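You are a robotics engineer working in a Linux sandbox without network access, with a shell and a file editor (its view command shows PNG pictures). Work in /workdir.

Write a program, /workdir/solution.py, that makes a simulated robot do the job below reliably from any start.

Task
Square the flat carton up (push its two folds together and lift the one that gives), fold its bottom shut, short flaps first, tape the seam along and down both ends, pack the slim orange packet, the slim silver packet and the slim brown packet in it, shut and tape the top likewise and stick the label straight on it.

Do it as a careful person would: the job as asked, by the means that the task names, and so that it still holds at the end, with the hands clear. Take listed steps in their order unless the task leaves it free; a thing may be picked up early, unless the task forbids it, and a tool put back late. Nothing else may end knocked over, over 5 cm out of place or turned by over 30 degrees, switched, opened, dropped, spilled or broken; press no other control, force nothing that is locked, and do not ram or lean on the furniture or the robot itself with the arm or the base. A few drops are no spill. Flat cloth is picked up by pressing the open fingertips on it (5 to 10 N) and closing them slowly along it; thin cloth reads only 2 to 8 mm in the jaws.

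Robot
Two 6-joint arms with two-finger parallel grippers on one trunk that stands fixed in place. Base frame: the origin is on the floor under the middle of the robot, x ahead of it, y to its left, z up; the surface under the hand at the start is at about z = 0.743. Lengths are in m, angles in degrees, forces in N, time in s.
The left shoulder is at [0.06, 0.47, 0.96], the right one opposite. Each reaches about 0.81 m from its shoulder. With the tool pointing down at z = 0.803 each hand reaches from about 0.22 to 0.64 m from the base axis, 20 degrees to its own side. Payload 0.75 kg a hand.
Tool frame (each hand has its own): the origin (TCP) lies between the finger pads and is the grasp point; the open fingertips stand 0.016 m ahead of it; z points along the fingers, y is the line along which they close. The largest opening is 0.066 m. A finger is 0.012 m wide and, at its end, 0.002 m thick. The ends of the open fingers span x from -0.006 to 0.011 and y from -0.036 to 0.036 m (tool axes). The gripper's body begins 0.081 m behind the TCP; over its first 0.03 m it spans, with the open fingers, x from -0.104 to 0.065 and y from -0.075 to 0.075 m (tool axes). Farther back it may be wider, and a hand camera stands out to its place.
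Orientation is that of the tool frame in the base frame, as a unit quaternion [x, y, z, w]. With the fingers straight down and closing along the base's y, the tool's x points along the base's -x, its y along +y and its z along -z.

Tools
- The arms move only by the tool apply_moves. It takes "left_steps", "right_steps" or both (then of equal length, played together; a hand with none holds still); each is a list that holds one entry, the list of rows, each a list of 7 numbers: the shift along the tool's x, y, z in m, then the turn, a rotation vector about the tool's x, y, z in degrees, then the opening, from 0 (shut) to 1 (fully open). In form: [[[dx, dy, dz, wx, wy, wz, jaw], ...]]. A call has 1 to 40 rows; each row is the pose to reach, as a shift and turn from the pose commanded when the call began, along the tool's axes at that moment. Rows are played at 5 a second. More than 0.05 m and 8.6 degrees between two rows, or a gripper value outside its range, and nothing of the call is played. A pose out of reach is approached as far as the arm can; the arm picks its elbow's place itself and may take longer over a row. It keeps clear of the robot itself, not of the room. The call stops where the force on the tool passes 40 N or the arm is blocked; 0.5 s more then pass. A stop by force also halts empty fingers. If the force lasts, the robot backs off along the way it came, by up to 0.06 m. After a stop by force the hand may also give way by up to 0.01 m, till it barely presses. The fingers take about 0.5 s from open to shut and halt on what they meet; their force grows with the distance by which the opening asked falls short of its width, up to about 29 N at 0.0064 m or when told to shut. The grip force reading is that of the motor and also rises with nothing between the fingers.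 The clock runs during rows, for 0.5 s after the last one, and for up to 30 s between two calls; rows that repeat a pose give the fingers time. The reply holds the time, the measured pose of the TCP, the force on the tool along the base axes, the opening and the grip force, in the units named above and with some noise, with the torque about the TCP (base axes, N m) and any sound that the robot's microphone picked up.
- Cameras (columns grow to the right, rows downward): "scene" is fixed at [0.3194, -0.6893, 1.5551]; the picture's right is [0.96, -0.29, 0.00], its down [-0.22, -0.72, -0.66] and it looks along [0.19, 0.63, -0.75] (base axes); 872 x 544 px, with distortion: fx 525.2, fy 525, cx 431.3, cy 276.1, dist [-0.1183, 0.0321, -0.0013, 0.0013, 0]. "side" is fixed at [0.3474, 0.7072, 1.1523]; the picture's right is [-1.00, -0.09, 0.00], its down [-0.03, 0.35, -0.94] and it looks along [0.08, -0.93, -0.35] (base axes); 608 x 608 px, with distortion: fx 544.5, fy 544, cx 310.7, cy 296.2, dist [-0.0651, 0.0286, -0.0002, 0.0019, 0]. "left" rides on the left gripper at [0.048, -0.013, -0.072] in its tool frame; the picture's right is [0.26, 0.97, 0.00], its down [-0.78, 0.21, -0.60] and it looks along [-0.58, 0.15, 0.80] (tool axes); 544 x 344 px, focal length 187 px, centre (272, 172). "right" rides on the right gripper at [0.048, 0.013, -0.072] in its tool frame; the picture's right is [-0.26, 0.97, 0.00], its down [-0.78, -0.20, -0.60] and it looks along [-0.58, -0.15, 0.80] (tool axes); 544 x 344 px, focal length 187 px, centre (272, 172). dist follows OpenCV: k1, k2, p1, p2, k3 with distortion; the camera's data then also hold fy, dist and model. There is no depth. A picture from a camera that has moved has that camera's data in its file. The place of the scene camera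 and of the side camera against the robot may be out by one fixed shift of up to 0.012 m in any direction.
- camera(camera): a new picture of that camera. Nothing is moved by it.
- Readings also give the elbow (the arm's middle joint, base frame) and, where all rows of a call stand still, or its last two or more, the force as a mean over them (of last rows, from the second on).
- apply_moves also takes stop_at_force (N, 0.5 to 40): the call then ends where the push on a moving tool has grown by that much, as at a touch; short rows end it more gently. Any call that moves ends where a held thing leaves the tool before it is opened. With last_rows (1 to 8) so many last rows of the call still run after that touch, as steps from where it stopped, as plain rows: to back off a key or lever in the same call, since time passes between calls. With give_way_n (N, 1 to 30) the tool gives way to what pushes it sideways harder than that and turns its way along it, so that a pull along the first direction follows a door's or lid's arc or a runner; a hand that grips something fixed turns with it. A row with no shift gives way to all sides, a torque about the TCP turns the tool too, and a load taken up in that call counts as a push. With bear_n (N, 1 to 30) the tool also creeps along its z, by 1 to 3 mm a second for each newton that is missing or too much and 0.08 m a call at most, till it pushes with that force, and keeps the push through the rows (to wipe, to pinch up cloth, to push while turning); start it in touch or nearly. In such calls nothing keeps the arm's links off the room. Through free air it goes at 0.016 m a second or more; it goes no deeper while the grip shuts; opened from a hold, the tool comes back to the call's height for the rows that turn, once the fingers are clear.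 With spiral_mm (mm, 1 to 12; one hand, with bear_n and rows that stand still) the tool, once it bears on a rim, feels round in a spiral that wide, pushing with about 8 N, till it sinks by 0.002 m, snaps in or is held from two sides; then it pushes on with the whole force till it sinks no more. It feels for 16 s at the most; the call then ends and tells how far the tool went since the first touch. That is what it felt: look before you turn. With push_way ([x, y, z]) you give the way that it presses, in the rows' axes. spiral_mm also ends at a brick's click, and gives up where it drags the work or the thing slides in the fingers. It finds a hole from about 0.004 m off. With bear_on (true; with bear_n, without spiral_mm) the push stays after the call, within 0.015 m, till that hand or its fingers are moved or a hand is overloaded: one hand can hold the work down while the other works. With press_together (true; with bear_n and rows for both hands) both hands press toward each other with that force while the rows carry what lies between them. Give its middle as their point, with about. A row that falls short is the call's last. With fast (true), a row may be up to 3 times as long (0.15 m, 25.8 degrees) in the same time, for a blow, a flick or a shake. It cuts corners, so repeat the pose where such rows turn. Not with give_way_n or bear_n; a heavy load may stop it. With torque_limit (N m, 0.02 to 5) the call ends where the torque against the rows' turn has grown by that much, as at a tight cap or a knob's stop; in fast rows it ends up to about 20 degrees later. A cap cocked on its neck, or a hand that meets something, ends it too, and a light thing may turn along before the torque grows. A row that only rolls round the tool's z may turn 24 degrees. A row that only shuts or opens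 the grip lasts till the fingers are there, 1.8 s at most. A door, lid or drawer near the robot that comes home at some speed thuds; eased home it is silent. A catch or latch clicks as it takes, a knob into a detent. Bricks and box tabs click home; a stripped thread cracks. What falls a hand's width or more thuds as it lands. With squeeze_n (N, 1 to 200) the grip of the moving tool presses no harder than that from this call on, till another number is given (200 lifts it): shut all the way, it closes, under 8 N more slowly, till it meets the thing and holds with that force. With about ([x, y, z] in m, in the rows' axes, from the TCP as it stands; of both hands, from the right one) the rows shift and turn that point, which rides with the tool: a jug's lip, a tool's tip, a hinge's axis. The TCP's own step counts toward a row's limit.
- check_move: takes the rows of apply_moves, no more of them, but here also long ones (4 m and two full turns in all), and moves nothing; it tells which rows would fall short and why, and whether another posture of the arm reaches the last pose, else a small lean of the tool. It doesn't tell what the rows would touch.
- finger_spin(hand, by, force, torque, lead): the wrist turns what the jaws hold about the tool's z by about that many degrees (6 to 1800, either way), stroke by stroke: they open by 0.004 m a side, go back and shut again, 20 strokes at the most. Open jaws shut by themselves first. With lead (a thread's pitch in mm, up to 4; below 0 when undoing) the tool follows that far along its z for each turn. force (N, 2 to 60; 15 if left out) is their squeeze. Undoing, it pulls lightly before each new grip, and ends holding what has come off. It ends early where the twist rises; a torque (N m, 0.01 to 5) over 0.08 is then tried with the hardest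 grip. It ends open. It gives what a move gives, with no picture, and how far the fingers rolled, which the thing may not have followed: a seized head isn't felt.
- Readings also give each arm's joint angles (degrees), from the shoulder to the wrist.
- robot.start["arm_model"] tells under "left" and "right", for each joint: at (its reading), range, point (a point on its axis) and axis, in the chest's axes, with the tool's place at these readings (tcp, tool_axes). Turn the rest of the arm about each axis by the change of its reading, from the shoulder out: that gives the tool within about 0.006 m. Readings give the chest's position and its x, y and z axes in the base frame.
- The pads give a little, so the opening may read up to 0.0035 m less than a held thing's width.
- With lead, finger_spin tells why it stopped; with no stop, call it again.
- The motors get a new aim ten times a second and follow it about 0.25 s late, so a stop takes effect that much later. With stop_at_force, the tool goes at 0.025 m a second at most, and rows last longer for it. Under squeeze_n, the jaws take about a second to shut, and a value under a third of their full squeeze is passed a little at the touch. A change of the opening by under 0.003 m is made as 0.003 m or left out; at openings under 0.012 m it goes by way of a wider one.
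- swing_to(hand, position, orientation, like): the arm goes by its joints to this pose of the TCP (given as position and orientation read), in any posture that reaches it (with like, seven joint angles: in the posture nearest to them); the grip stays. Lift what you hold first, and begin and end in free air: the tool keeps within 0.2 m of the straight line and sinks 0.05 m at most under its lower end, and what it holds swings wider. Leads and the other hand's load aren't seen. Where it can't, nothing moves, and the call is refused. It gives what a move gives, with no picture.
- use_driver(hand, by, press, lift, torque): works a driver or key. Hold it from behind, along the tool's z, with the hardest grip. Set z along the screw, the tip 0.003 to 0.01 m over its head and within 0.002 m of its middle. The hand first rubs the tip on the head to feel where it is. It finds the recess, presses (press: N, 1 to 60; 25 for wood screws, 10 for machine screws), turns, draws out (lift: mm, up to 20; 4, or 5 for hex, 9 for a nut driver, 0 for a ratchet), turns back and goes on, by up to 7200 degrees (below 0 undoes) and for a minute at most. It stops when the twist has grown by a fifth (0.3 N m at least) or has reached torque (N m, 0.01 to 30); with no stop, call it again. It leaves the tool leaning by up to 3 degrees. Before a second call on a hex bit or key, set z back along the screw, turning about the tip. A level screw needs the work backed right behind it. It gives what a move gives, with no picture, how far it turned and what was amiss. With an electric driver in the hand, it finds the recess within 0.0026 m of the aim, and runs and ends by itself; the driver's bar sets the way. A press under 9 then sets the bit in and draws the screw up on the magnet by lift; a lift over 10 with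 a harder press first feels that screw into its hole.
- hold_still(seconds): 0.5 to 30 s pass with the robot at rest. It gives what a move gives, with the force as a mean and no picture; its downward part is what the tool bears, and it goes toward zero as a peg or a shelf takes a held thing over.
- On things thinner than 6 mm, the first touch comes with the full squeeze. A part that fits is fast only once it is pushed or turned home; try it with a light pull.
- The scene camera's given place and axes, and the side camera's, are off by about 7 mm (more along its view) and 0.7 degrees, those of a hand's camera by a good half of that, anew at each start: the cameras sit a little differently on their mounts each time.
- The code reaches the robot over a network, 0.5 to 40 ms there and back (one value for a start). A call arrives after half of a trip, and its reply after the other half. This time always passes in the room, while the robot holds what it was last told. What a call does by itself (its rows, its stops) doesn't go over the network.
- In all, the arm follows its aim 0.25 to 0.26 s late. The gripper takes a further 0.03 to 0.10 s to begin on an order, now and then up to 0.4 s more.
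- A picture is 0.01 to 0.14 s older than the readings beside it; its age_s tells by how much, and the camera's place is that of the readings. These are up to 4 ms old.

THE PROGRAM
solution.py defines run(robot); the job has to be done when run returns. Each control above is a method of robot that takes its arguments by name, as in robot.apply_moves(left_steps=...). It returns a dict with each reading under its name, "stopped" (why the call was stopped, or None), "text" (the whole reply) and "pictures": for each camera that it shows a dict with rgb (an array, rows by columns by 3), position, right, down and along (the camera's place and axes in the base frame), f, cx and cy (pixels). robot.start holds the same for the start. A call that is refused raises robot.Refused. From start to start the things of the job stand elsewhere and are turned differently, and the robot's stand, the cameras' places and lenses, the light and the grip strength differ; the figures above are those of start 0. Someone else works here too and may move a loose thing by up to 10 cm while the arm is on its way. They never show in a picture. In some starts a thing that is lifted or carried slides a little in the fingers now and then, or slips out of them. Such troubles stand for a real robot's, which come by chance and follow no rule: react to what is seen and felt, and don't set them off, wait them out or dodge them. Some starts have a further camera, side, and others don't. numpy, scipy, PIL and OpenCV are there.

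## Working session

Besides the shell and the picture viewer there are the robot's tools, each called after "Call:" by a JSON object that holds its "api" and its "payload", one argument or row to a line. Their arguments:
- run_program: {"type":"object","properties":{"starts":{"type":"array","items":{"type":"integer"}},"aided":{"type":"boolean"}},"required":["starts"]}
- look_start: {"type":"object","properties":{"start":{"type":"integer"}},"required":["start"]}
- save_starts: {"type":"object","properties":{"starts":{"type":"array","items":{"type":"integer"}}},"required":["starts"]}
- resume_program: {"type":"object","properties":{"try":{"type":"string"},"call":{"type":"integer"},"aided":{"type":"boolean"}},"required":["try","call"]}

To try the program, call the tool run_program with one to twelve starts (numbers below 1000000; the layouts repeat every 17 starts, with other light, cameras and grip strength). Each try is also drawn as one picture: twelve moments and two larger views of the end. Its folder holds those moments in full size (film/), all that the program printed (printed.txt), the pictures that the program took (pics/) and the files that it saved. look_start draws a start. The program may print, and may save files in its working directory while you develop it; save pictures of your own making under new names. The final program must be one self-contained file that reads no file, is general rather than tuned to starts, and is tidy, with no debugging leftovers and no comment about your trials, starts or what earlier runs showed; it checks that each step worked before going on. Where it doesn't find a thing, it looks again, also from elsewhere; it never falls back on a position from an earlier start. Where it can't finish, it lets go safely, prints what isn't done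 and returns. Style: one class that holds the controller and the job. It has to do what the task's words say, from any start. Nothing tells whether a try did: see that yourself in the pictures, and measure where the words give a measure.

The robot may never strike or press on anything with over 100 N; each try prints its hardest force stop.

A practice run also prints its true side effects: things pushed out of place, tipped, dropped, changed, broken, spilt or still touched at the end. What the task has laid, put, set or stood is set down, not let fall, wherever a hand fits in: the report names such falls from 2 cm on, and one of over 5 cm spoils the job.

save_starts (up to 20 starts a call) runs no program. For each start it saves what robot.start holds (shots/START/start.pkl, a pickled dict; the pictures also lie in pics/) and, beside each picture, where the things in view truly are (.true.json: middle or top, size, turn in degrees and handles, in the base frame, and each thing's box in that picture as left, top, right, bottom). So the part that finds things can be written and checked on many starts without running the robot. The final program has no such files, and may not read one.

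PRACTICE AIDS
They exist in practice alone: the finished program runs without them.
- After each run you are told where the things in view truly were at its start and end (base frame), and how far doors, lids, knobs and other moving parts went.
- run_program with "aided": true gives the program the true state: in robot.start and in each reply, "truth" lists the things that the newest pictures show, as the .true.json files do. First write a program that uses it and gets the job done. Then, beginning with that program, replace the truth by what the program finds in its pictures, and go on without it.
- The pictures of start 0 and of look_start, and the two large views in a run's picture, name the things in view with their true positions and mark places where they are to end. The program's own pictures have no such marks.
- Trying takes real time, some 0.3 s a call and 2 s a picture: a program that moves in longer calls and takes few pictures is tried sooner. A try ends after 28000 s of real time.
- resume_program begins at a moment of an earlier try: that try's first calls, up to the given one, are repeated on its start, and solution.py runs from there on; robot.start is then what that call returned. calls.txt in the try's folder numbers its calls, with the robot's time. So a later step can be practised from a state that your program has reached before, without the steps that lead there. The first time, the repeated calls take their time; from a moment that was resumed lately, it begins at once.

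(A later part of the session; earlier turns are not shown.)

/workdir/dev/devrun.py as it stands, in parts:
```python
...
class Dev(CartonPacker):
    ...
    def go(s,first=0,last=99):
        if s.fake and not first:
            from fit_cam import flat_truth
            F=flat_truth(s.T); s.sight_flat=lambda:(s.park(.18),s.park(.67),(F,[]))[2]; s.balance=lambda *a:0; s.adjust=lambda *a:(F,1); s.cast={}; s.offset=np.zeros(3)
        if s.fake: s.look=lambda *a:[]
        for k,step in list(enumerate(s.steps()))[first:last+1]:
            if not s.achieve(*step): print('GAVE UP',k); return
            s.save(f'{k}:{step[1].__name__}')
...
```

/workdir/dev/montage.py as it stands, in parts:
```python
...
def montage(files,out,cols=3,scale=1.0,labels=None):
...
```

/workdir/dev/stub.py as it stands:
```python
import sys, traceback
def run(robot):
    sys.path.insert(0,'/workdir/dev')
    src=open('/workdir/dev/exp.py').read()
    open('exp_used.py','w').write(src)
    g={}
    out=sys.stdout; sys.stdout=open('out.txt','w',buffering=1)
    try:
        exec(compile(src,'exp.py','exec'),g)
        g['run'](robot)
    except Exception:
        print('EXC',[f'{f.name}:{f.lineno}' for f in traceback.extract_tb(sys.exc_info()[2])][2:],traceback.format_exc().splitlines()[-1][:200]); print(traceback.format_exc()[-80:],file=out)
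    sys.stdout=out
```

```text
truly, at the end (base frame, m): flat carton middle [0.458, -0.022, 0.8], turned -27.0 degrees; slim orange packet middle [0.452, -0.052, 0.766], turned -28.0 degrees; flat carton inside top [0.418, -0.099, 0.755], turned -27.0 degrees; slim silver packet middle [0.397, -0.152, 0.766], turned -26.0 degrees; slim brown packet middle [0.422, -0.101, 0.766], turned -27.0 degrees; label middle [0.381, -0.124, 0.853], turned -117.0 degrees; flat carton back top flap middle [0.4, -0.139, 0.85], turned to 90.2 degrees (shut 90.0, open 0.0); flat carton back wall middle [0.38, -0.177, 0.8], turned to 90.4 degrees (shut 90.0, open 0.0); flat carton left top flap middle [0.349, -0.064, 0.847], turned to 90.0 degrees (shut 90.0, open 0.0); flat carton front top flap middle [0.438, -0.06, 0.85], turned to 90.2 degrees (shut 90.0, open 0.0); flat carton left wall middle [0.31, -0.044, 0.8], turned to 89.6 degrees (shut 90.0, open 0.0); red tape gun middle [0.457, -0.507, 0.777], turned 8.0 degrees; flat carton right top flap middle [0.489, -0.136, 0.847], turned to 90.0 degrees (shut 90.0, open 0.0); flat carton back bottom flap middle [0.4, -0.139, 0.749], turned to 90.0 degrees (shut 90.0, open 0.0); flat carton right wall middle [0.527, -0.155, 0.8], turned to 89.6 degrees (shut 90.0, open 0.0); flat carton left bottom flap middle [0.349, -0.064, 0.753], turned to 89.7 degrees (shut 90.0, open 0.0)
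truly, parts that move: flat carton left bottom flap turns from 90 (shut) to 0 (open) degrees: 0 at the start, 0 to 149.2 on the way, 89.7 at the end; flat carton front bottom flap turns from 90 (shut) to 0 (open) degrees: 0 at the start, 0 to 90.3 on the way, 90 at the end; flat carton left wall turns from 90 (shut) to 0 (open) degrees: 2 at the start, 2 to 135 on the way, 89.6 at the end; flat carton back bottom flap turns from 90 (shut) to 0 (open) degrees: 0 at the start, -1.3 to 90.3 on the way, 90 at the end; flat carton right bottom flap turns from 90 (shut) to 0 (open) degrees: -0 at the start, -0 to 148.9 on the way, 89.7 at the end; flat carton back wall turns from 90 (shut) to 0 (open) degrees: 178 at the start, 45 to 178 on the way, 90.4 at the end; flat carton left top flap turns from 90 (shut) to 0 (open) degrees: 0 at the start, 0 to 148.5 on the way, 90 at the end; flat carton front top flap turns from 90 (shut) to 0 (open) degrees: 0 at the start, 0 to 90.3 on the way, 90.2 at the end
Couldn't shut and tape the bottom: stopped in row 7 (right hand): the held thing left the tool; the commanded pose is now the measured one
Couldn't pack the silver packet: stopped in row 6 (left hand): the held thing left the tool; the commanded pose is now the measured one
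The parcel is finished.

start 58: the program ran to its end; ended at 1176 s after 743 calls; force stops 0; side effects: none; picture: runs/087_start58/film.png
truly, at the start (base frame, m): flat carton middle [0.422, 0.0, 0.736], turned -101.0 degrees; slim orange packet middle [0.269, 0.298, 0.746], turned 94.0 degrees; flat carton inside top [0.378, 0.008, 0.823], turned -101.0 degrees; slim silver packet middle [0.362, 0.264, 0.746], turned 89.0 degrees; slim brown packet middle [0.45, 0.231, 0.746], turned -87.0 degrees; label middle [0.56, 0.212, 0.809], turned -107.0 degrees; flat carton left bottom flap middle [0.341, 0.052, 0.743], turned to 0.0 degrees (shut 90.0, open 0.0); flat carton front bottom flap middle [0.33, 0.018, 0.736], turned to 0.0 degrees (shut 90.0, open 0.0); flat carton left wall middle [0.429, 0.034, 0.743], turned to 2.0 degrees (shut 90.0, open 0.0); flat carton back bottom flap middle [0.297, -0.149, 0.746], turned to 0.0 degrees (shut 90.0, open 0.0); flat carton left top flap middle [0.517, 0.017, 0.743], turned to 0.0 degrees (shut 90.0, open 0.0); flat carton back wall middle [0.389, -0.167, 0.746], turned to 178.0 degrees (shut 90.0, open 0.0); flat carton front top flap middle [0.514, -0.019, 0.736], turned to 0.0 degrees (shut 90.0, open 0.0); flat carton right bottom flap middle [0.294, -0.184, 0.739], turned to -0.0 degrees (shut 90.0, open 0.0); flat carton right wall middle [0.382, -0.202, 0.739], turned to 2.0 degrees (shut 90.0, open 0.0); flat carton back top flap middle [0.481, -0.185, 0.746], turned to 0.0 degrees (shut 90.0, open 0.0)
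truly, at the end (base frame, m): flat carton middle [0.441, -0.005, 0.787], turned -22.0 degrees; slim orange packet middle [0.436, -0.033, 0.753], turned -22.0 degrees; flat carton inside top [0.408, -0.085, 0.742], turned -22.0 degrees; slim silver packet middle [0.39, -0.14, 0.753], turned 157.0 degrees; slim brown packet middle [0.439, -0.097, 0.753], turned -22.0 degrees; label middle [0.368, -0.108, 0.839], turned -111.0 degrees; flat carton back top flap middle [0.392, -0.125, 0.837], turned to 90.2 degrees (shut 90.0, open 0.0); flat carton back wall middle [0.375, -0.165, 0.787], turned to 90.1 degrees (shut 90.0, open 0.0); red tape gun middle [0.484, -0.42, 0.763], turned 15.0 degrees; flat carton front top flap middle [0.425, -0.045, 0.837], turned to 90.2 degrees (shut 90.0, open 0.0); flat carton left top flap middle [0.336, -0.055, 0.833], turned to 90.0 degrees (shut 90.0, open 0.0); flat carton right top flap middle [0.481, -0.115, 0.833], turned to 90.0 degrees (shut 90.0, open 0.0); flat carton left wall middle [0.296, -0.039, 0.787], turned to 89.9 degrees (shut 90.0, open 0.0); label feeder middle [0.585, 0.204, 0.772], turned -107.0 degrees; flat carton back bottom flap middle [0.392, -0.125, 0.736], turned to 90.0 degrees (shut 90.0, open 0.0); flat carton right wall middle [0.521, -0.132, 0.787], turned to 89.9 degrees (shut 90.0, open 0.0)
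truly, parts that move: flat carton left bottom flap turns from 90 (shut) to 0 (open) degrees: 0 at the start, 0 to 157.4 on the way, 89.7 at the end; flat carton front bottom flap turns from 90 (shut) to 0 (open) degrees: 0 at the start, -0.1 to 90.6 on the way, 90 at the end; flat carton left wall turns from 90 (shut) to 0 (open) degrees: 2 at the start, 2 to 135 on the way, 89.9 at the end; flat carton back bottom flap turns from 90 (shut) to 0 (open) degrees: 0 at the start, -0.2 to 90.6 on the way, 90 at the end; flat carton left top flap turns from 90 (shut) to 0 (open) degrees: 0 at the start, 0 to 148.2 on the way, 90 at the end; flat carton back wall turns from 90 (shut) to 0 (open) degrees: 178 at the start, 45 to 178 on the way, 90.1 at the end; flat carton front top flap turns from 90 (shut) to 0 (open) degrees: 0 at the start, -1.3 to 90.3 on the way, 90.2 at the end; flat carton right bottom flap turns from 90 (shut) to 0 (open) degrees: -0 at the start, -0 to 149.8 on the way, 89.9 at the end
The parcel is finished.

start 59: the program ran to its end; ended at 1266 s after 612 calls; force stops 0; side effects: none; picture: runs/087_start59/film.png
truly, at the start (base frame, m): slim orange packet middle [0.384, 0.264, 0.759], turned 113.0 degrees; flat carton inside top [0.443, -0.067, 0.836], turned -92.0 degrees; slim silver packet middle [0.478, 0.184, 0.759], turned -93.0 degrees; slim brown packet middle [0.554, 0.149, 0.759], turned -89.0 degrees; label middle [0.691, 0.171, 0.822], turned -122.0 degrees; flat carton left bottom flap middle [0.399, -0.031, 0.756], turned to 0.0 degrees (shut 90.0, open 0.0); flat carton front bottom flap middle [0.394, -0.066, 0.749], turned to 0.0 degrees (shut 90.0, open 0.0); flat carton back bottom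 flap middle [0.388, -0.235, 0.759], turned to 0.0 degrees (shut 90.0, open 0.0); flat carton left wall middle [0.488, -0.033, 0.756], turned to 2.0 degrees (shut 90.0, open 0.0); flat carton right bottom flap middle [0.391, -0.271, 0.752], turned to -0.0 degrees (shut 90.0, open 0.0); flat carton back wall middle [0.482, -0.238, 0.759], turned to 178.0 degrees (shut 90.0, open 0.0); flat carton right wall middle [0.481, -0.274, 0.752], turned to 2.0 degrees (shut 90.0, open 0.0); flat carton left top flap middle [0.578, -0.036, 0.756], turned to 0.0 degrees (shut 90.0, open 0.0); flat carton front top flap middle [0.581, -0.071, 0.749], turned to 0.0 degrees (shut 90.0, open 0.0); flat carton back top flap middle [0.576, -0.241, 0.759], turned to 0.0 degrees (shut 90.0, open 0.0)
truly, at the end (base frame, m): flat carton middle [0.463, -0.006, 0.884], turned 151.0 degrees; slim orange packet middle [0.384, 0.264, 0.759], turned 113.0 degrees; flat carton inside top [0.421, -0.082, 0.928], turned 151.0 degrees; slim silver packet middle [0.478, 0.184, 0.759], turned -93.0 degrees; slim brown packet middle [0.554, 0.149, 0.759], turned -89.0 degrees; label middle [0.691, 0.171, 0.822], turned -122.0 degrees; flat carton back bottom flap middle [0.398, -0.129, 0.96], turned to 53.5 degrees (shut 90.0, open 0.0); flat carton back wall middle [0.382, -0.159, 0.884], turned to 89.2 degrees (shut 90.0, open 0.0); flat carton left bottom flap middle [0.491, -0.121, 0.928], turned to 92.6 degrees (shut 90.0, open 0.0); flat carton right bottom flap middle [0.353, -0.044, 0.931], turned to 89.9 degrees (shut 90.0, open 0.0); flat carton front bottom flap middle [0.446, -0.036, 0.96], turned to 53.1 degrees (shut 90.0, open 0.0); flat carton left wall middle [0.529, -0.141, 0.884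], turned to 90.8 degrees (shut 90.0, open 0.0); flat carton back top flap middle [0.382, -0.159, 0.79], turned to 1.1 degrees (shut 90.0, open 0.0); flat carton right wall middle [0.315, -0.024, 0.884], turned to 90.8 degrees (shut 90.0, open 0.0); flat carton left top flap middle [0.529, -0.141, 0.794], turned to 0.0 degrees (shut 90.0, open 0.0); flat carton right top flap middle [0.315, -0.024, 0.794], turned to -0.0 degrees (shut 90.0, open 0.0)
truly, parts that move: flat carton left bottom flap turns from 90 (shut) to 0 (open) degrees: 0 at the start, 0 to 152.5 on the way, 92.6 at the end; flat carton front bottom flap turns from 90 (shut) to 0 (open) degrees: 0 at the start, 0 to 90.3 on the way, 53.1 at the end; flat carton back bottom flap turns from 90 (shut) to 0 (open) degrees: 0 at the start, -0.4 to 90.4 on the way, 53.5 at the end; flat carton left wall turns from 90 (shut) to 0 (open) degrees: 2 at the start, 2 to 135 on the way, 90.8 at the end; flat carton right bottom flap turns from 90 (shut) to 0 (open) degrees: -0 at the start, -0 to 148.1 on the way, 89.9 at the end; flat carton back wall turns from 90 (shut) to 0 (open) degrees: 178 at the start, 45 to 178 on the way, 89.2 at the end; flat carton right wall turns from 90 (shut) to 0 (open) degrees: 2 at the start, 2 to 135 on the way, 90.8 at the end; flat carton left top flap turns from 90 (shut) to 0 (open) degrees: 0 at the start, 0 to 0 on the way, 0 at the end
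Couldn't shut and tape the bottom: stopped in row 4 (right hand): the held thing left the tool; the commanded pose is now the measured one
Couldn't shut and tape the bottom: the tape gun won't come to its place
Couldn't shut and tape the bottom: the tape gun won't come to its place
Couldn't shut and tape the bottom: the tape gun won't come to its place
Couldn't shut and tape the bottom: the tape gun won't come to its place
Not done: shut and tape the bottom; put the tape gun back; turn the box over; pack the orange packet; push it aside; pack the silver packet; push it aside; pack the brown packet; shut and tape the top; put the tape gun back; stick the label on

start 60: the program ran to its end; ended at 1226 s after 757 calls; force stops 0; side effects: none; picture: runs/087_start60/film.png
truly, at the start (base frame, m): flat carton middle [0.421, -0.06, 0.734], turned -77.0 degrees; slim orange packet middle [0.27, 0.178, 0.743], turned -89.0 degrees; flat carton inside top [0.377, -0.07, 0.82], turned -77.0 degrees; slim silver packet middle [0.358, 0.155, 0.743], turned -100.0 degrees; slim brown packet middle [0.444, 0.211, 0.743], turned -85.0 degrees; label middle [0.55, 0.215, 0.807], turned -83.0 degrees; label feeder middle [0.576, 0.218, 0.769], turned -83.0 degrees; flat carton left bottom flap middle [0.325, -0.046, 0.741], turned to 0.0 degrees (shut 90.0, open 0.0); flat carton front bottom flap middle [0.329, -0.081, 0.734], turned to 0.0 degrees (shut 90.0, open 0.0); flat carton left wall middle [0.413, -0.026, 0.741], turned to 2.0 degrees (shut 90.0, open 0.0); flat carton back bottom flap middle [0.367, -0.247, 0.743], turned to 0.0 degrees (shut 90.0, open 0.0); flat carton left top flap middle [0.501, -0.006, 0.741], turned to 0.0 degrees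 (shut 90.0, open 0.0); flat carton back wall middle [0.458, -0.226, 0.743], turned to 178.0 degrees (shut 90.0, open 0.0); flat carton right bottom flap middle [0.379, -0.28, 0.737], turned to -0.0 degrees (shut 90.0, open 0.0); flat carton front top flap middle [0.512, -0.039, 0.734], turned to 0.0 degrees (shut 90.0, open 0.0); flat carton right wall middle [0.466, -0.26, 0.737], turned to 2.0 degrees (shut 90.0, open 0.0)
truly, at the end (base frame, m): flat carton middle [0.466, -0.01, 0.784], turned -26.0 degrees; slim orange packet middle [0.46, -0.039, 0.751], turned 154.0 degrees; flat carton inside top [0.428, -0.088, 0.74], turned -26.0 degrees; slim silver packet middle [0.4, -0.139, 0.751], turned -26.0 degrees; slim brown packet middle [0.435, -0.091, 0.751], turned -26.0 degrees; label middle [0.396, -0.116, 0.838], turned -114.0 degrees; flat carton back wall middle [0.393, -0.168, 0.784], turned to 91.5 degrees (shut 90.0, open 0.0); flat carton back top flap middle [0.412, -0.129, 0.835], turned to 90.2 degrees (shut 90.0, open 0.0); flat carton left top flap middle [0.359, -0.053, 0.831], turned to 89.9 degrees (shut 90.0, open 0.0); red tape gun middle [0.474, -0.461, 0.761], turned 24.0 degrees; flat carton front top flap middle [0.447, -0.049, 0.835], turned to 90.2 degrees (shut 90.0, open 0.0); flat carton left wall middle [0.32, -0.035, 0.784], turned to 88.5 degrees (shut 90.0, open 0.0); flat carton right top flap middle [0.5, -0.125, 0.831], turned to 89.9 degrees (shut 90.0, open 0.0); label feeder middle [0.576, 0.217, 0.769], turned -83.0 degrees; flat carton back bottom flap middle [0.412, -0.129, 0.734], turned to 90.0 degrees (shut 90.0, open 0.0); flat carton left bottom flap middle [0.359, -0.053, 0.737], turned to 89.7 degrees (shut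 90.0, open 0.0)
truly, parts that move: flat carton left bottom flap turns from 90 (shut) to 0 (open) degrees: 0 at the start, 0 to 154.9 on the way, 89.7 at the end; flat carton front bottom flap turns from 90 (shut) to 0 (open) degrees: 0 at the start, 0 to 90.4 on the way, 90 at the end; flat carton left wall turns from 90 (shut) to 0 (open) degrees: 2 at the start, 2 to 135 on the way, 88.5 at the end; flat carton back bottom flap turns from 90 (shut) to 0 (open) degrees: 0 at the start, -0.5 to 90.3 on the way, 90 at the end; flat carton left top flap turns from 90 (shut) to 0 (open) degrees: 0 at the start, 0 to 142.7 on the way, 89.9 at the end; flat carton back wall turns from 90 (shut) to 0 (open) degrees: 178 at the start, 45 to 178 on the way, 91.5 at the end; flat carton right bottom flap turns from 90 (shut) to 0 (open) degrees: -0 at the start, -0 to 144.8 on the way, 89.7 at the end; flat carton front top flap turns from 90 (shut) to 0 (open) degrees: 0 at the start, 0 to 90.3 on the way, 90.2 at the end
The parcel is finished.

start 61: the program ran to its end; ended at 1323 s after 820 calls; force stops 0; side effects: none; picture: runs/087_start61/film.png
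truly, at the start (base frame, m): flat carton middle [0.363, -0.004, 0.74], turned -82.0 degrees; slim orange packet middle [0.249, 0.307, 0.75], turned 91.0 degrees; flat carton inside top [0.319, -0.01, 0.827], turned -82.0 degrees; slim silver packet middle [0.355, 0.239, 0.75], turned -92.0 degrees; slim brown packet middle [0.442, 0.243, 0.75], turned -85.0 degrees; label middle [0.538, 0.274, 0.814], turned -69.0 degrees; flat carton left wall middle [0.358, 0.031, 0.747], turned to 2.0 degrees (shut 90.0, open 0.0); flat carton left bottom flap middle [0.269, 0.018, 0.747], turned to 0.0 degrees (shut 90.0, open 0.0); flat carton front bottom flap middle [0.27, -0.017, 0.74], turned to 0.0 degrees (shut 90.0, open 0.0); flat carton left top flap middle [0.447, 0.043, 0.747], turned to 0.0 degrees (shut 90.0, open 0.0); flat carton front top flap middle [0.456, 0.009, 0.74], turned to 0.0 degrees (shut 90.0, open 0.0); flat carton back wall middle [0.387, -0.172, 0.75], turned to 178.0 degrees (shut 90.0, open 0.0); flat carton back bottom flap middle [0.294, -0.186, 0.75], turned to 0.0 degrees (shut 90.0, open 0.0); flat carton back top flap middle [0.48, -0.159, 0.75], turned to 0.0 degrees (shut 90.0, open 0.0); flat carton right wall middle [0.392, -0.207, 0.743], turned to 2.0 degrees (shut 90.0, open 0.0); flat carton right bottom flap middle [0.303, -0.22, 0.743], turned to -0.0 degrees (shut 90.0, open 0.0)
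truly, at the end (base frame, m): flat carton middle [0.437, -0.006, 0.791], turned -24.0 degrees; slim orange packet middle [0.45, -0.044, 0.757], turned -24.0 degrees; flat carton inside top [0.401, -0.085, 0.746], turned -24.0 degrees; slim silver packet middle [0.37, -0.133, 0.757], turned -24.0 degrees; slim brown packet middle [0.433, -0.097, 0.757], turned 157.0 degrees; label middle [0.367, -0.109, 0.844], turned -114.0 degrees; red tape gun middle [0.446, -0.407, 0.768], turned 3.0 degrees; flat carton back top flap middle [0.384, -0.126, 0.841], turned to 90.2 degrees (shut 90.0, open 0.0); flat carton back wall middle [0.366, -0.165, 0.791], turned to 90.5 degrees (shut 90.0, open 0.0); flat carton front top flap middle [0.419, -0.046, 0.842], turned to 90.2 degrees (shut 90.0, open 0.0); flat carton left top flap middle [0.33, -0.053, 0.838], turned to 89.9 degrees (shut 90.0, open 0.0); flat carton right top flap middle [0.473, -0.118, 0.838], turned to 89.9 degrees (shut 90.0, open 0.0); flat carton left wall middle [0.291, -0.035, 0.791], turned to 89.5 degrees (shut 90.0, open 0.0); label feeder middle [0.563, 0.283, 0.776], turned -68.0 degrees; flat carton right wall middle [0.513, -0.136, 0.791], turned to 89.5 degrees (shut 90.0, open 0.0); flat carton back bottom flap middle [0.384, -0.126, 0.74], turned to 90.0 degrees (shut 90.0, open 0.0)
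truly, parts that move: flat carton left wall turns from 90 (shut) to 0 (open) degrees: 2 at the start, 2 to 135 on the way, 89.5 at the end; flat carton left bottom flap turns from 90 (shut) to 0 (open) degrees: 0 at the start, 0 to 153.9 on the way, 89.7 at the end; flat carton front bottom flap turns from 90 (shut) to 0 (open) degrees: 0 at the start, 0 to 90.5 on the way, 90 at the end; flat carton left top flap turns from 90 (shut) to 0 (open) degrees: 0 at the start, 0 to 142.8 on the way, 89.9 at the end; flat carton front top flap turns from 90 (shut) to 0 (open) degrees: 0 at the start, -1 to 90.3 on the way, 90.2 at the end; flat carton back wall turns from 90 (shut) to 0 (open) degrees: 178 at the start, 45 to 178 on the way, 90.5 at the end; flat carton back bottom flap turns from 90 (shut) to 0 (open) degrees: 0 at the start, -0.3 to 90.5 on the way, 90 at the end; flat carton back top flap turns from 90 (shut) to 0 (open) degrees: 0 at the start, 0 to 90.3 on the way, 90.2 at the end
Couldn't open the carton: the carton stays flat
Couldn't shut and tape the top: stopped in row 40 (right hand): the held thing left the tool; the commanded pose is now the measured one
The parcel is finished.
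```

View /workdir/runs/087_start56/film.png

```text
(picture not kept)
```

View /workdir/runs/087_start59/film.png

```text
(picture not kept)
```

```bash
cd /workdir/runs/087_start56; ls; ls pics | grep png | tr '\n' ' ' | sed 's/.png//g'; head -c 600 calls.txt; cat /workdir/dev/show2.py
```

```text
calls.txt
film
film.png
pics
printed.txt
solution.py
000_left 000_right 000_scene 000_side 002_scene 003_side 005_scene 006_side 012_left 015_left 019_left 023_left 027_left 031_left 034_left 038_left 041_left 045_left 051_right 055_right 059_right 062_right 066_right 070_right 073_right 077_right 081_right 084_right 088_scene 089_side 091_scene 092_side 096_left 099_left 102_left 103_scene 105_left 106_right 107_scene 125_left 126_right 127_scene 129_left 130_right 131_scene 146_left 147_right 148_scene 150_left 151_right 152_scene 162_left 163_right 164_scene 167_right 170_right 173_right 174_scene 177_right 178_scene 188_left 189_right 190_scene 192_left 193_right 194_scene 208_left 209_right 210_scene 212_left 213_right 214_scene 229_left 230_right 231_scene 233_right 234_scene 241_left 242_right 243_scene 248_left 249_right 250_scene 269_left 270_right 271_scene 272_left 273_right 274_scene 277_left 280_right 281_scene 284_right 287_right 290_right 291_scene 295_left 296_right 297_scene 299_left 300_right 301_scene 316_left 317_right 318_scene 320_right 321_scene 329_left 330_right 331_scene 345_left 346_right 347_scene 348_left 349_right 350_scene 353_left 356_right 357_scene 360_right 363_right 366_right 367_scene 370_left 371_right 372_scene 374_left 375_right 376_scene 390_left 391_right 392_scene 394_right 395_scene 411_left 412_right 413_scene 414_left 415_right 416_scene 419_left 422_right 423_scene 426_right 429_right 432_right 433_scene 435_right 436_scene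 446_left 447_right 448_scene 450_left 451_right 452_scene 466_left 467_right 468_scene 470_right 471_scene 477_left 478_right 479_scene 493_left 494_right 495_scene 496_left 497_right 498_scene 501_left 504_right 505_scene 508_right 511_right 514_right 515_scene 518_left 519_right 520_scene 522_left 523_right 524_scene 538_left 539_right 540_scene 542_right 543_scene 551_left 552_right 553_scene 1 1.8 s apply_moves
2 1.8 s camera
3 1.9 s camera
4 5.7 s apply_moves
5 5.7 s camera
6 5.8 s camera
7 8.3 s swing_to
8 9.1 s swing_to
9 12.9 s apply_moves
10 13.9 s hold_still
11 13.9 s camera
12 16.1 s apply_moves
13 17.1 s hold_still
14 17.2 s camera
15 22.6 s apply_moves
16 23.6 s hold_still
17 23.6 s camera
18 27.2 s apply_moves
19 28.2 s hold_still
20 28.3 s camera
21 32.9 s apply_moves
22 33.9 s hold_still
23 33.9 s camera
24 37.9 s apply_moves
25 39.0 s hold_still
26 39.0 s camera
27 41.6 s apply_moves
28 42.6 s hold_still
29 42.6 s camera
30 50.4 s apply_moves
31 51.5 s hold_still
32 5"""show2.py cols scale run:n[:x0,y0,x1,y1] ... -> v/m.png"""
import sys,pickle,cv2,glob; from montage import montage
ims=[]
for a in sys.argv[3:]:
    r,n,*c=a.split(':'); im=pickle.load(open(f'/workdir/runs/{r.replace("_","_start")}/v{int(n):03d}.pkl','rb'))['pic']['rgb'][:,:,::-1]
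    if c: x0,y0,x1,y1=map(int,c[0].split(',')); im=im[y0:y1,x0:x1]
    ims.append(cv2.resize(im,(544,344),interpolation=cv2.INTER_AREA if im.shape[1]>544 else cv2.INTER_CUBIC))
montage(ims,'/workdir/v/m.png',int(sys.argv[1]),float(sys.argv[2]))
```

```bash
cd /workdir/dev; cat > sp.py <<'E'
"""sp.py cols scale run pic pic ... -> v/m.png"""
import sys,cv2; from montage import montage
r=sys.argv[3].replace('_','_start'); ims=[]
for a in sys.argv[4:]:
    im=cv2.imread(f'/workdir/runs/{r}/pics/{a}.png'); im=cv2.resize(im,(544,344),interpolation=cv2.INTER_AREA); cv2.putText(im,a,(5,20),0,.6,(0,255,255),2); ims.append(im)
montage(ims,'/workdir/v/m.png',int(sys.argv[1]),float(sys.argv[2]))
E
./py sp.py 3 0.8 087_56 188_left 189_right 190_scene 208_left 209_right 210_scene 229_left 230_right 231_scene 241_left 242_right 243_scene 248_left 249_right 250_scene 269_left 270_right 271_scene; sed -n 225,275p ../runs/087_start56/calls.txt | tr '\n' ';' | sed 's/apply_moves/m/g;s/camera/c/g'
```

```text
225 398.4 s m;226 399.7 s m;227 401.2 s m;228 402.4 s m;229 403.1 s m;230 404.3 s m;231 408.2 s m;232 409.0 s swing_to;233 409.7 s swing_to;234 417.5 s m;235 421.4 s m;236 422.2 s m;237 423.3 s m;238 424.7 s m;239 426.0 s m;240 427.6 s m;241 434.1 s m;242 434.2 s c;243 434.2 s c;244 434.3 s c;245 435.6 s c;246 435.7 s c;247 435.7 s c;248 436.9 s m;249 438.0 s hold_still;250 438.0 s c;251 439.4 s m;252 440.4 s hold_still;253 440.5 s c;254 440.5 s c;255 444.3 s m;256 445.4 s hold_still;257 445.4 s c;258 448.5 s m;259 449.5 s hold_still;260 449.6 s c;261 450.9 s m;262 451.9 s hold_still;263 452.0 s c;264 452.0 s c;265 474.5 s m;266 477.8 s m;267 477.9 s c;268 477.9 s c;269 478.0 s c;270 487.5 s m;271 487.5 s c;272 487.6 s c;273 487.6 s c;274 490.2 s m;275 491.8 s m;
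```

View /workdir/v/m.png

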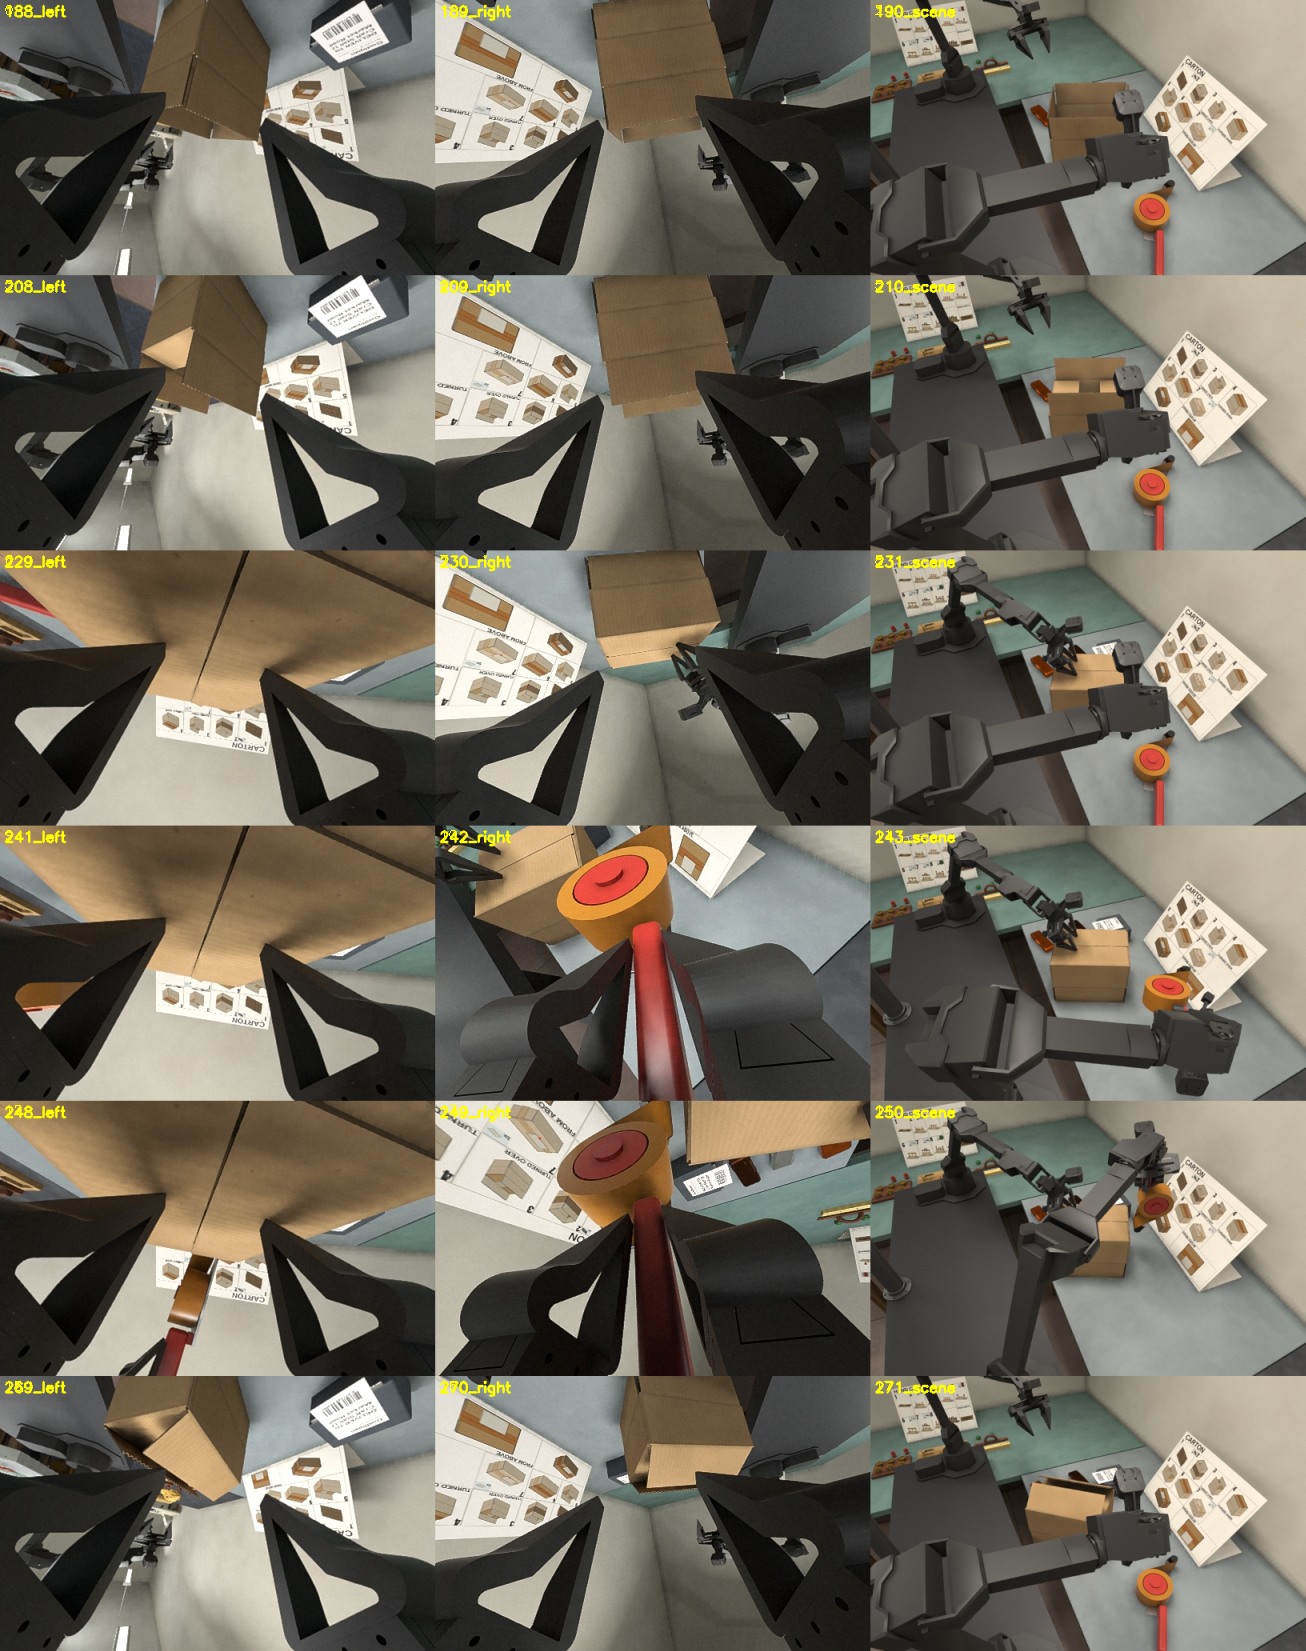

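```bash
cd /workdir/runs/087_start59; ls pics | grep png | sed 's/.png//' | awk -F_ '$1>205 && $1<400' | tr '\n' ' '
```

```text
212_left 213_right 214_scene 216_left 217_right 218_scene 233_left 234_right 235_scene 237_right 238_scene 244_left 245_right 246_scene 259_left 260_right 261_scene 262_left 263_right 264_scene 267_left 270_right 271_scene 274_right 277_right 280_right 281_scene 290_right 293_right 296_right 297_scene 306_right 309_right 312_right 313_scene 322_right 325_right 328_right 329_scene 338_right 341_right 344_right 345_scene 360_left 361_right 362_scene 363_left 364_right 365_scene 368_left 371_right 372_scene 375_right 378_right 381_right 382_scene 391_right 394_right 397_right 398_scene 
```

```bash
cd /workdir/dev; ./py sp.py 4 0.6 087_59 246_scene 261_scene 274_right 277_right 280_right 281_scene 296_right 297_scene 312_right 313_scene 328_right 329_scene 344_right 345_scene 381_right 398_scene
```

```text
(no output)
```

View /workdir/v/m.png

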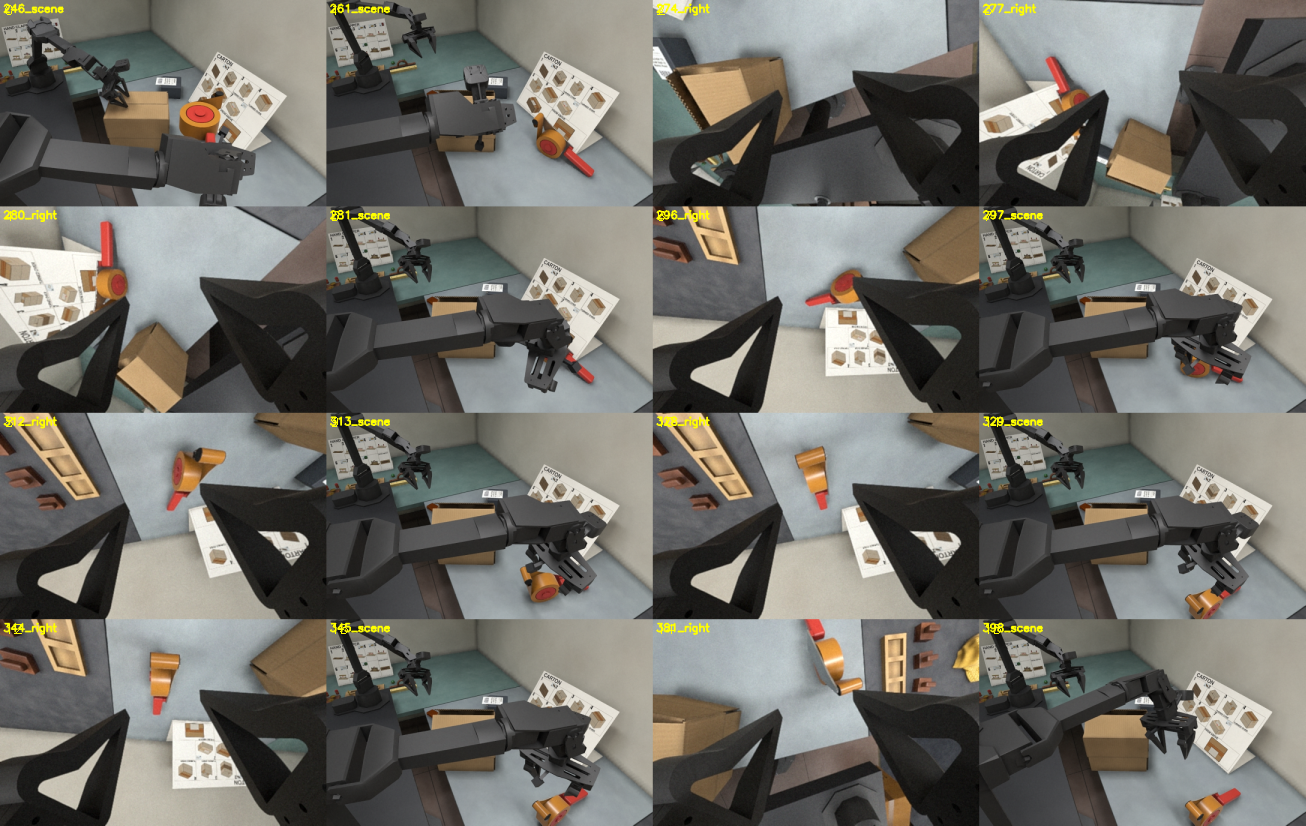

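```bash
cd /workdir/dev; cp stub.py /workdir/solution.py; cat > exp.py <<'E'
from devrun import *
def run(robot): Dev(robot).go(0,5)
E
sed -n 20,58p devrun.py | cut -c1-330; sed -n 126,160p devrun.py | cut -c1-300; cat drop.py redrop.py res.py
```

```text
        g=lambda n:'%.0f'%T['flat carton '+n]['now'] if 'flat carton '+n in T else '?'; t=T['flat carton']
        return f"c {f0(t['centre'],3)} y{t['yaw']:.0f} t{t['tilt']} w{g('left wall')} "+' '.join(e[0]+','.join(g(f'{n} {e} flap') for n in('left','right','front','back')) for e in('bottom','top'))
    def call(s,control,**kw):
        if s.room: return s.reading
        s.n+=1; r=CartonPacker.call(s,control,**kw); s.note(r)
        st=[f for f in traceback.extract_stack() if f.filename.endswith('sol.py') and f.name not in('play','call','<listcomp>')]
        where=' '.join(f'{f.name}:{f.lineno}' for f in st[-2:-1])+' '+(st[-1].name if st else '')
        extra=[l for l in r['text'].split('\n') if not re.match(r'(left_|right_|chest|time_s|taken|stops so far|(left|right) joints allow)',l)]
        if control=='camera':
            pickle.dump(dict(name=kw['camera'],pic=r['pictures'][kw['camera']],reading={k:v for k,v in s.reading.items() if k not in('pictures','truth')},T=dict(s.T),cal=(s.zero_error,s.mount_error,s.cast)),open(f'v{s.n:03d}.pkl','wb')) if not s.fake else 0
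            print(s.n,where,kw['camera'],file=logf)
        else:
            print(s.n,where,*[f"| {h[0]} e {f0((s.tool(h)-s.goal(h))[:3,3]*1000)} F {f0(r[h+'_wrist_force'])} w{s.width(h)*1000:.0f}" for h in HANDS if h+'_steps' in kw],'|',s.ang(),*extra,file=logf)
        for l in extra:
            if 'heard: rip' not in l: print('   >>',s.n,where,l[:200])
        return r
    def order(s,h,q):
        T=CartonPacker.order(s,h,q); return tool_pose(h,q) if s.fake else T
    def rehearse(s,step,options,*a):
        f=step.__func__; twins=[]
        def g(self,*b): self.why={}; f(self,*b); twins.append(self)
        c,r=CartonPacker.rehearse(s,types.MethodType(g,s),options,*a); T={h:twins[list(options).index(c[h])] for h in HANDS}
        print('  >',f.__name__,*[x for x in a if np.ndim(x)==0],list(c.values()),*[T[h].why[h] for h in HANDS if T[h].room[h]<.5],'room',*['%.1f'%T[h].room[h] for h in HANDS]); return c,r
    def blame(s,h,t):
        s.why[h]='%s@%s %s'%(h[0],[f.lineno for f in traceback.extract_stack() if f.filename.endswith('sol.py') and f.name not in('move','travel','solve','play','press','settle','grip')][-1],t)
    def solve(s,h,T):
        old=s.room and s.room[h]; q=CartonPacker.solve(s,h,T)
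        if s.room and s.room[h]<old: s.blame(h,'far')
        return q
    def play(s,paths,**k):
        old=s.room and dict(s.room); CartonPacker.play(s,paths,**k)
        for h in paths if s.room else []:
            if s.room[h]<min(old[h],.5):
                q=min(paths[h],key=lambda q:s.room_at(h,q)); m=np.minimum(q-s.zero_error[h]-JOINT_MIN,JOINT_MAX-q+s.zero_error[h])/JOINT_SPARE
                s.blame(h,'jump' if s.room_at(h,q)>s.room[h]+1e-6 else f'q{m.argmin()+1}' if m.min()<s.room[h]+1e-6 else 'obst')
    def true_box(s):
        t=s.T['flat carton']; F=pose([*t['centre'][:2],s.box[2,3]],turn(Z,t['yaw']))
        return min([shift(*s.offset[:2])@F@shift(0,k*.0865)@turn(Z,a) for k in(-1,1) for a in(0,180)],key=lambda B:gap(B,s.box)[0]+gap(B,s.box)[1]/1000)
    def find_box(s):
        r=CartonPacker.is_labelled(s); t=s.T['label']; print('  labelled',s.n,r,'score %.2f'%s.scores[-1],'true',f0(at(inverse(s.true_box()),np.add(t['centre'],s.offset))*1000),'%.0f'%((t['yaw']-heading(s.true_box()))%180-90)); return r
    def check_lying(s):
        r=CartonPacker.check_lying(s)
        if s.fake:
            s.skew=26 if s.skew<10 else 86
            if s.skew>80: s.flat=s.flat@shift(.047)
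        return s.skew
    def succeeds(s,name,step,*a):
        def g(*a):
            try: step(*a)
            except Exception as e: print('!!',s.n,[f'{f.name}:{f.lineno}' for f in traceback.extract_tb(e.__traceback__) if f.filename.endswith('sol.py') and f.name not in('perform','require','play')],s.ang()); raise
        if s.fake: step(*a); return True
        return CartonPacker.succeeds(s,name,g,*a)
    def go(s,first=0,last=99):
        if s.fake and not first:
            from fit_cam import flat_truth
            F=flat_truth(s.T); s.sight_flat=lambda:(s.park(.18),s.park(.67),(F,[]))[2]; s.balance=lambda *a:0; s.adjust=lambda *a:(F,1); s.cast={}; s.offset=np.zeros(3)
        if s.fake: s.look=lambda *a:[]
        for k,step in list(enumerate(s.steps()))[first:last+1]:
            if not s.achieve(*step): print('GAVE UP',k); return
            s.save(f'{k}:{step[1].__name__}')
    def require(s,c,t):
        if not(s.fake and 'fingers' in t): CartonPacker.require(s,c,t)
def resumed(robot,run):
    """find the checkpoint of that run number whose time matches"""
    import glob
    for f in glob.glob(f'/workdir/runs/{run}_start*/out.txt'):
        for l in open(f):
            m=re.match(r'CK (\d+) (\d+):\S+ t ([\d.]+)',l)
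            if m and abs(float(m[3])-robot.start['time_s'])<.16: return Dev(robot,(f.split('/')[-2],int(m[1]))),int(m[2])+1
    raise Exception('no checkpoint at %s'%robot.start['time_s'])
from devrun import *
def run(robot):
    s=Dev(robot); s.go(0,4); rng=np.random.default_rng(int(robot.start['left_position'][0]*1e4))
    def cycle():
        s.bring_gun(s.gun_ready); s.ready_box(); s.take_gun()
    for k in range(7):
        if not s.achieve('cycle',cycle): print('GAVE UP'); return
        try:
            T=shift(-0.03,-0.17,0.02-0.083*rng.integers(2))@s.gun_at(0.17,0,80); u=rng.uniform(0,1)
            q=s.target['right']*(1-u)+u*arm_joints('right',T); s.travel(right=tool_pose('right',q)); s.grip('right',0,1); s.grip('right',0.024); s.grip('right',0.06)
        except RuntimeError as e: print('slip',str(e)[:60])
        s.jaw['right']=1.; any(s.succeeds('draw back',s.recover) for _ in range(3)); s.look('scene','right'); t=s.T['red tape gun']; print('DROP',s.n,round(u,2),t['centre'],t['yaw'],t['tilt'])
    s.achieve('last',s.return_gun)
from devrun import *
import glob
def run(robot):
    for run,n in (('076_start40',189),('075_start38',265),('075_start36',399),('076_start38',256),('076_start36',187)):
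        l=[l for l in open(f'/workdir/runs/{run}/calls.txt') if l.split()[0].strip(':')==str(n)][0]
        if any(abs(float(x)-robot.start['time_s'])<.16 for x in re.findall(r'\d+\.\d+',l)): break
    else: raise Exception('no case')
    ck=int([l for l in open(f'/workdir/runs/{run}/out.txt') if l.startswith('CK')][-1].split()[1])
    s=Dev(robot,(run,ck)); s.obstacles.update(CartonPacker(types.SimpleNamespace(start={**robot.start,'pictures':{}})).obstacles); s.take_over(); s.recover(); s.gun_home=s.gun_ready
    def cycle():
        s.bring_gun(s.gun_ready); s.ready_box(); s.take_gun(); s.set_down('right')
    print('CASE',run,s.achieve('cycle',cycle))
from devrun import *
def run(robot):
    s,k=resumed(robot,'082'); s.go(k)
```

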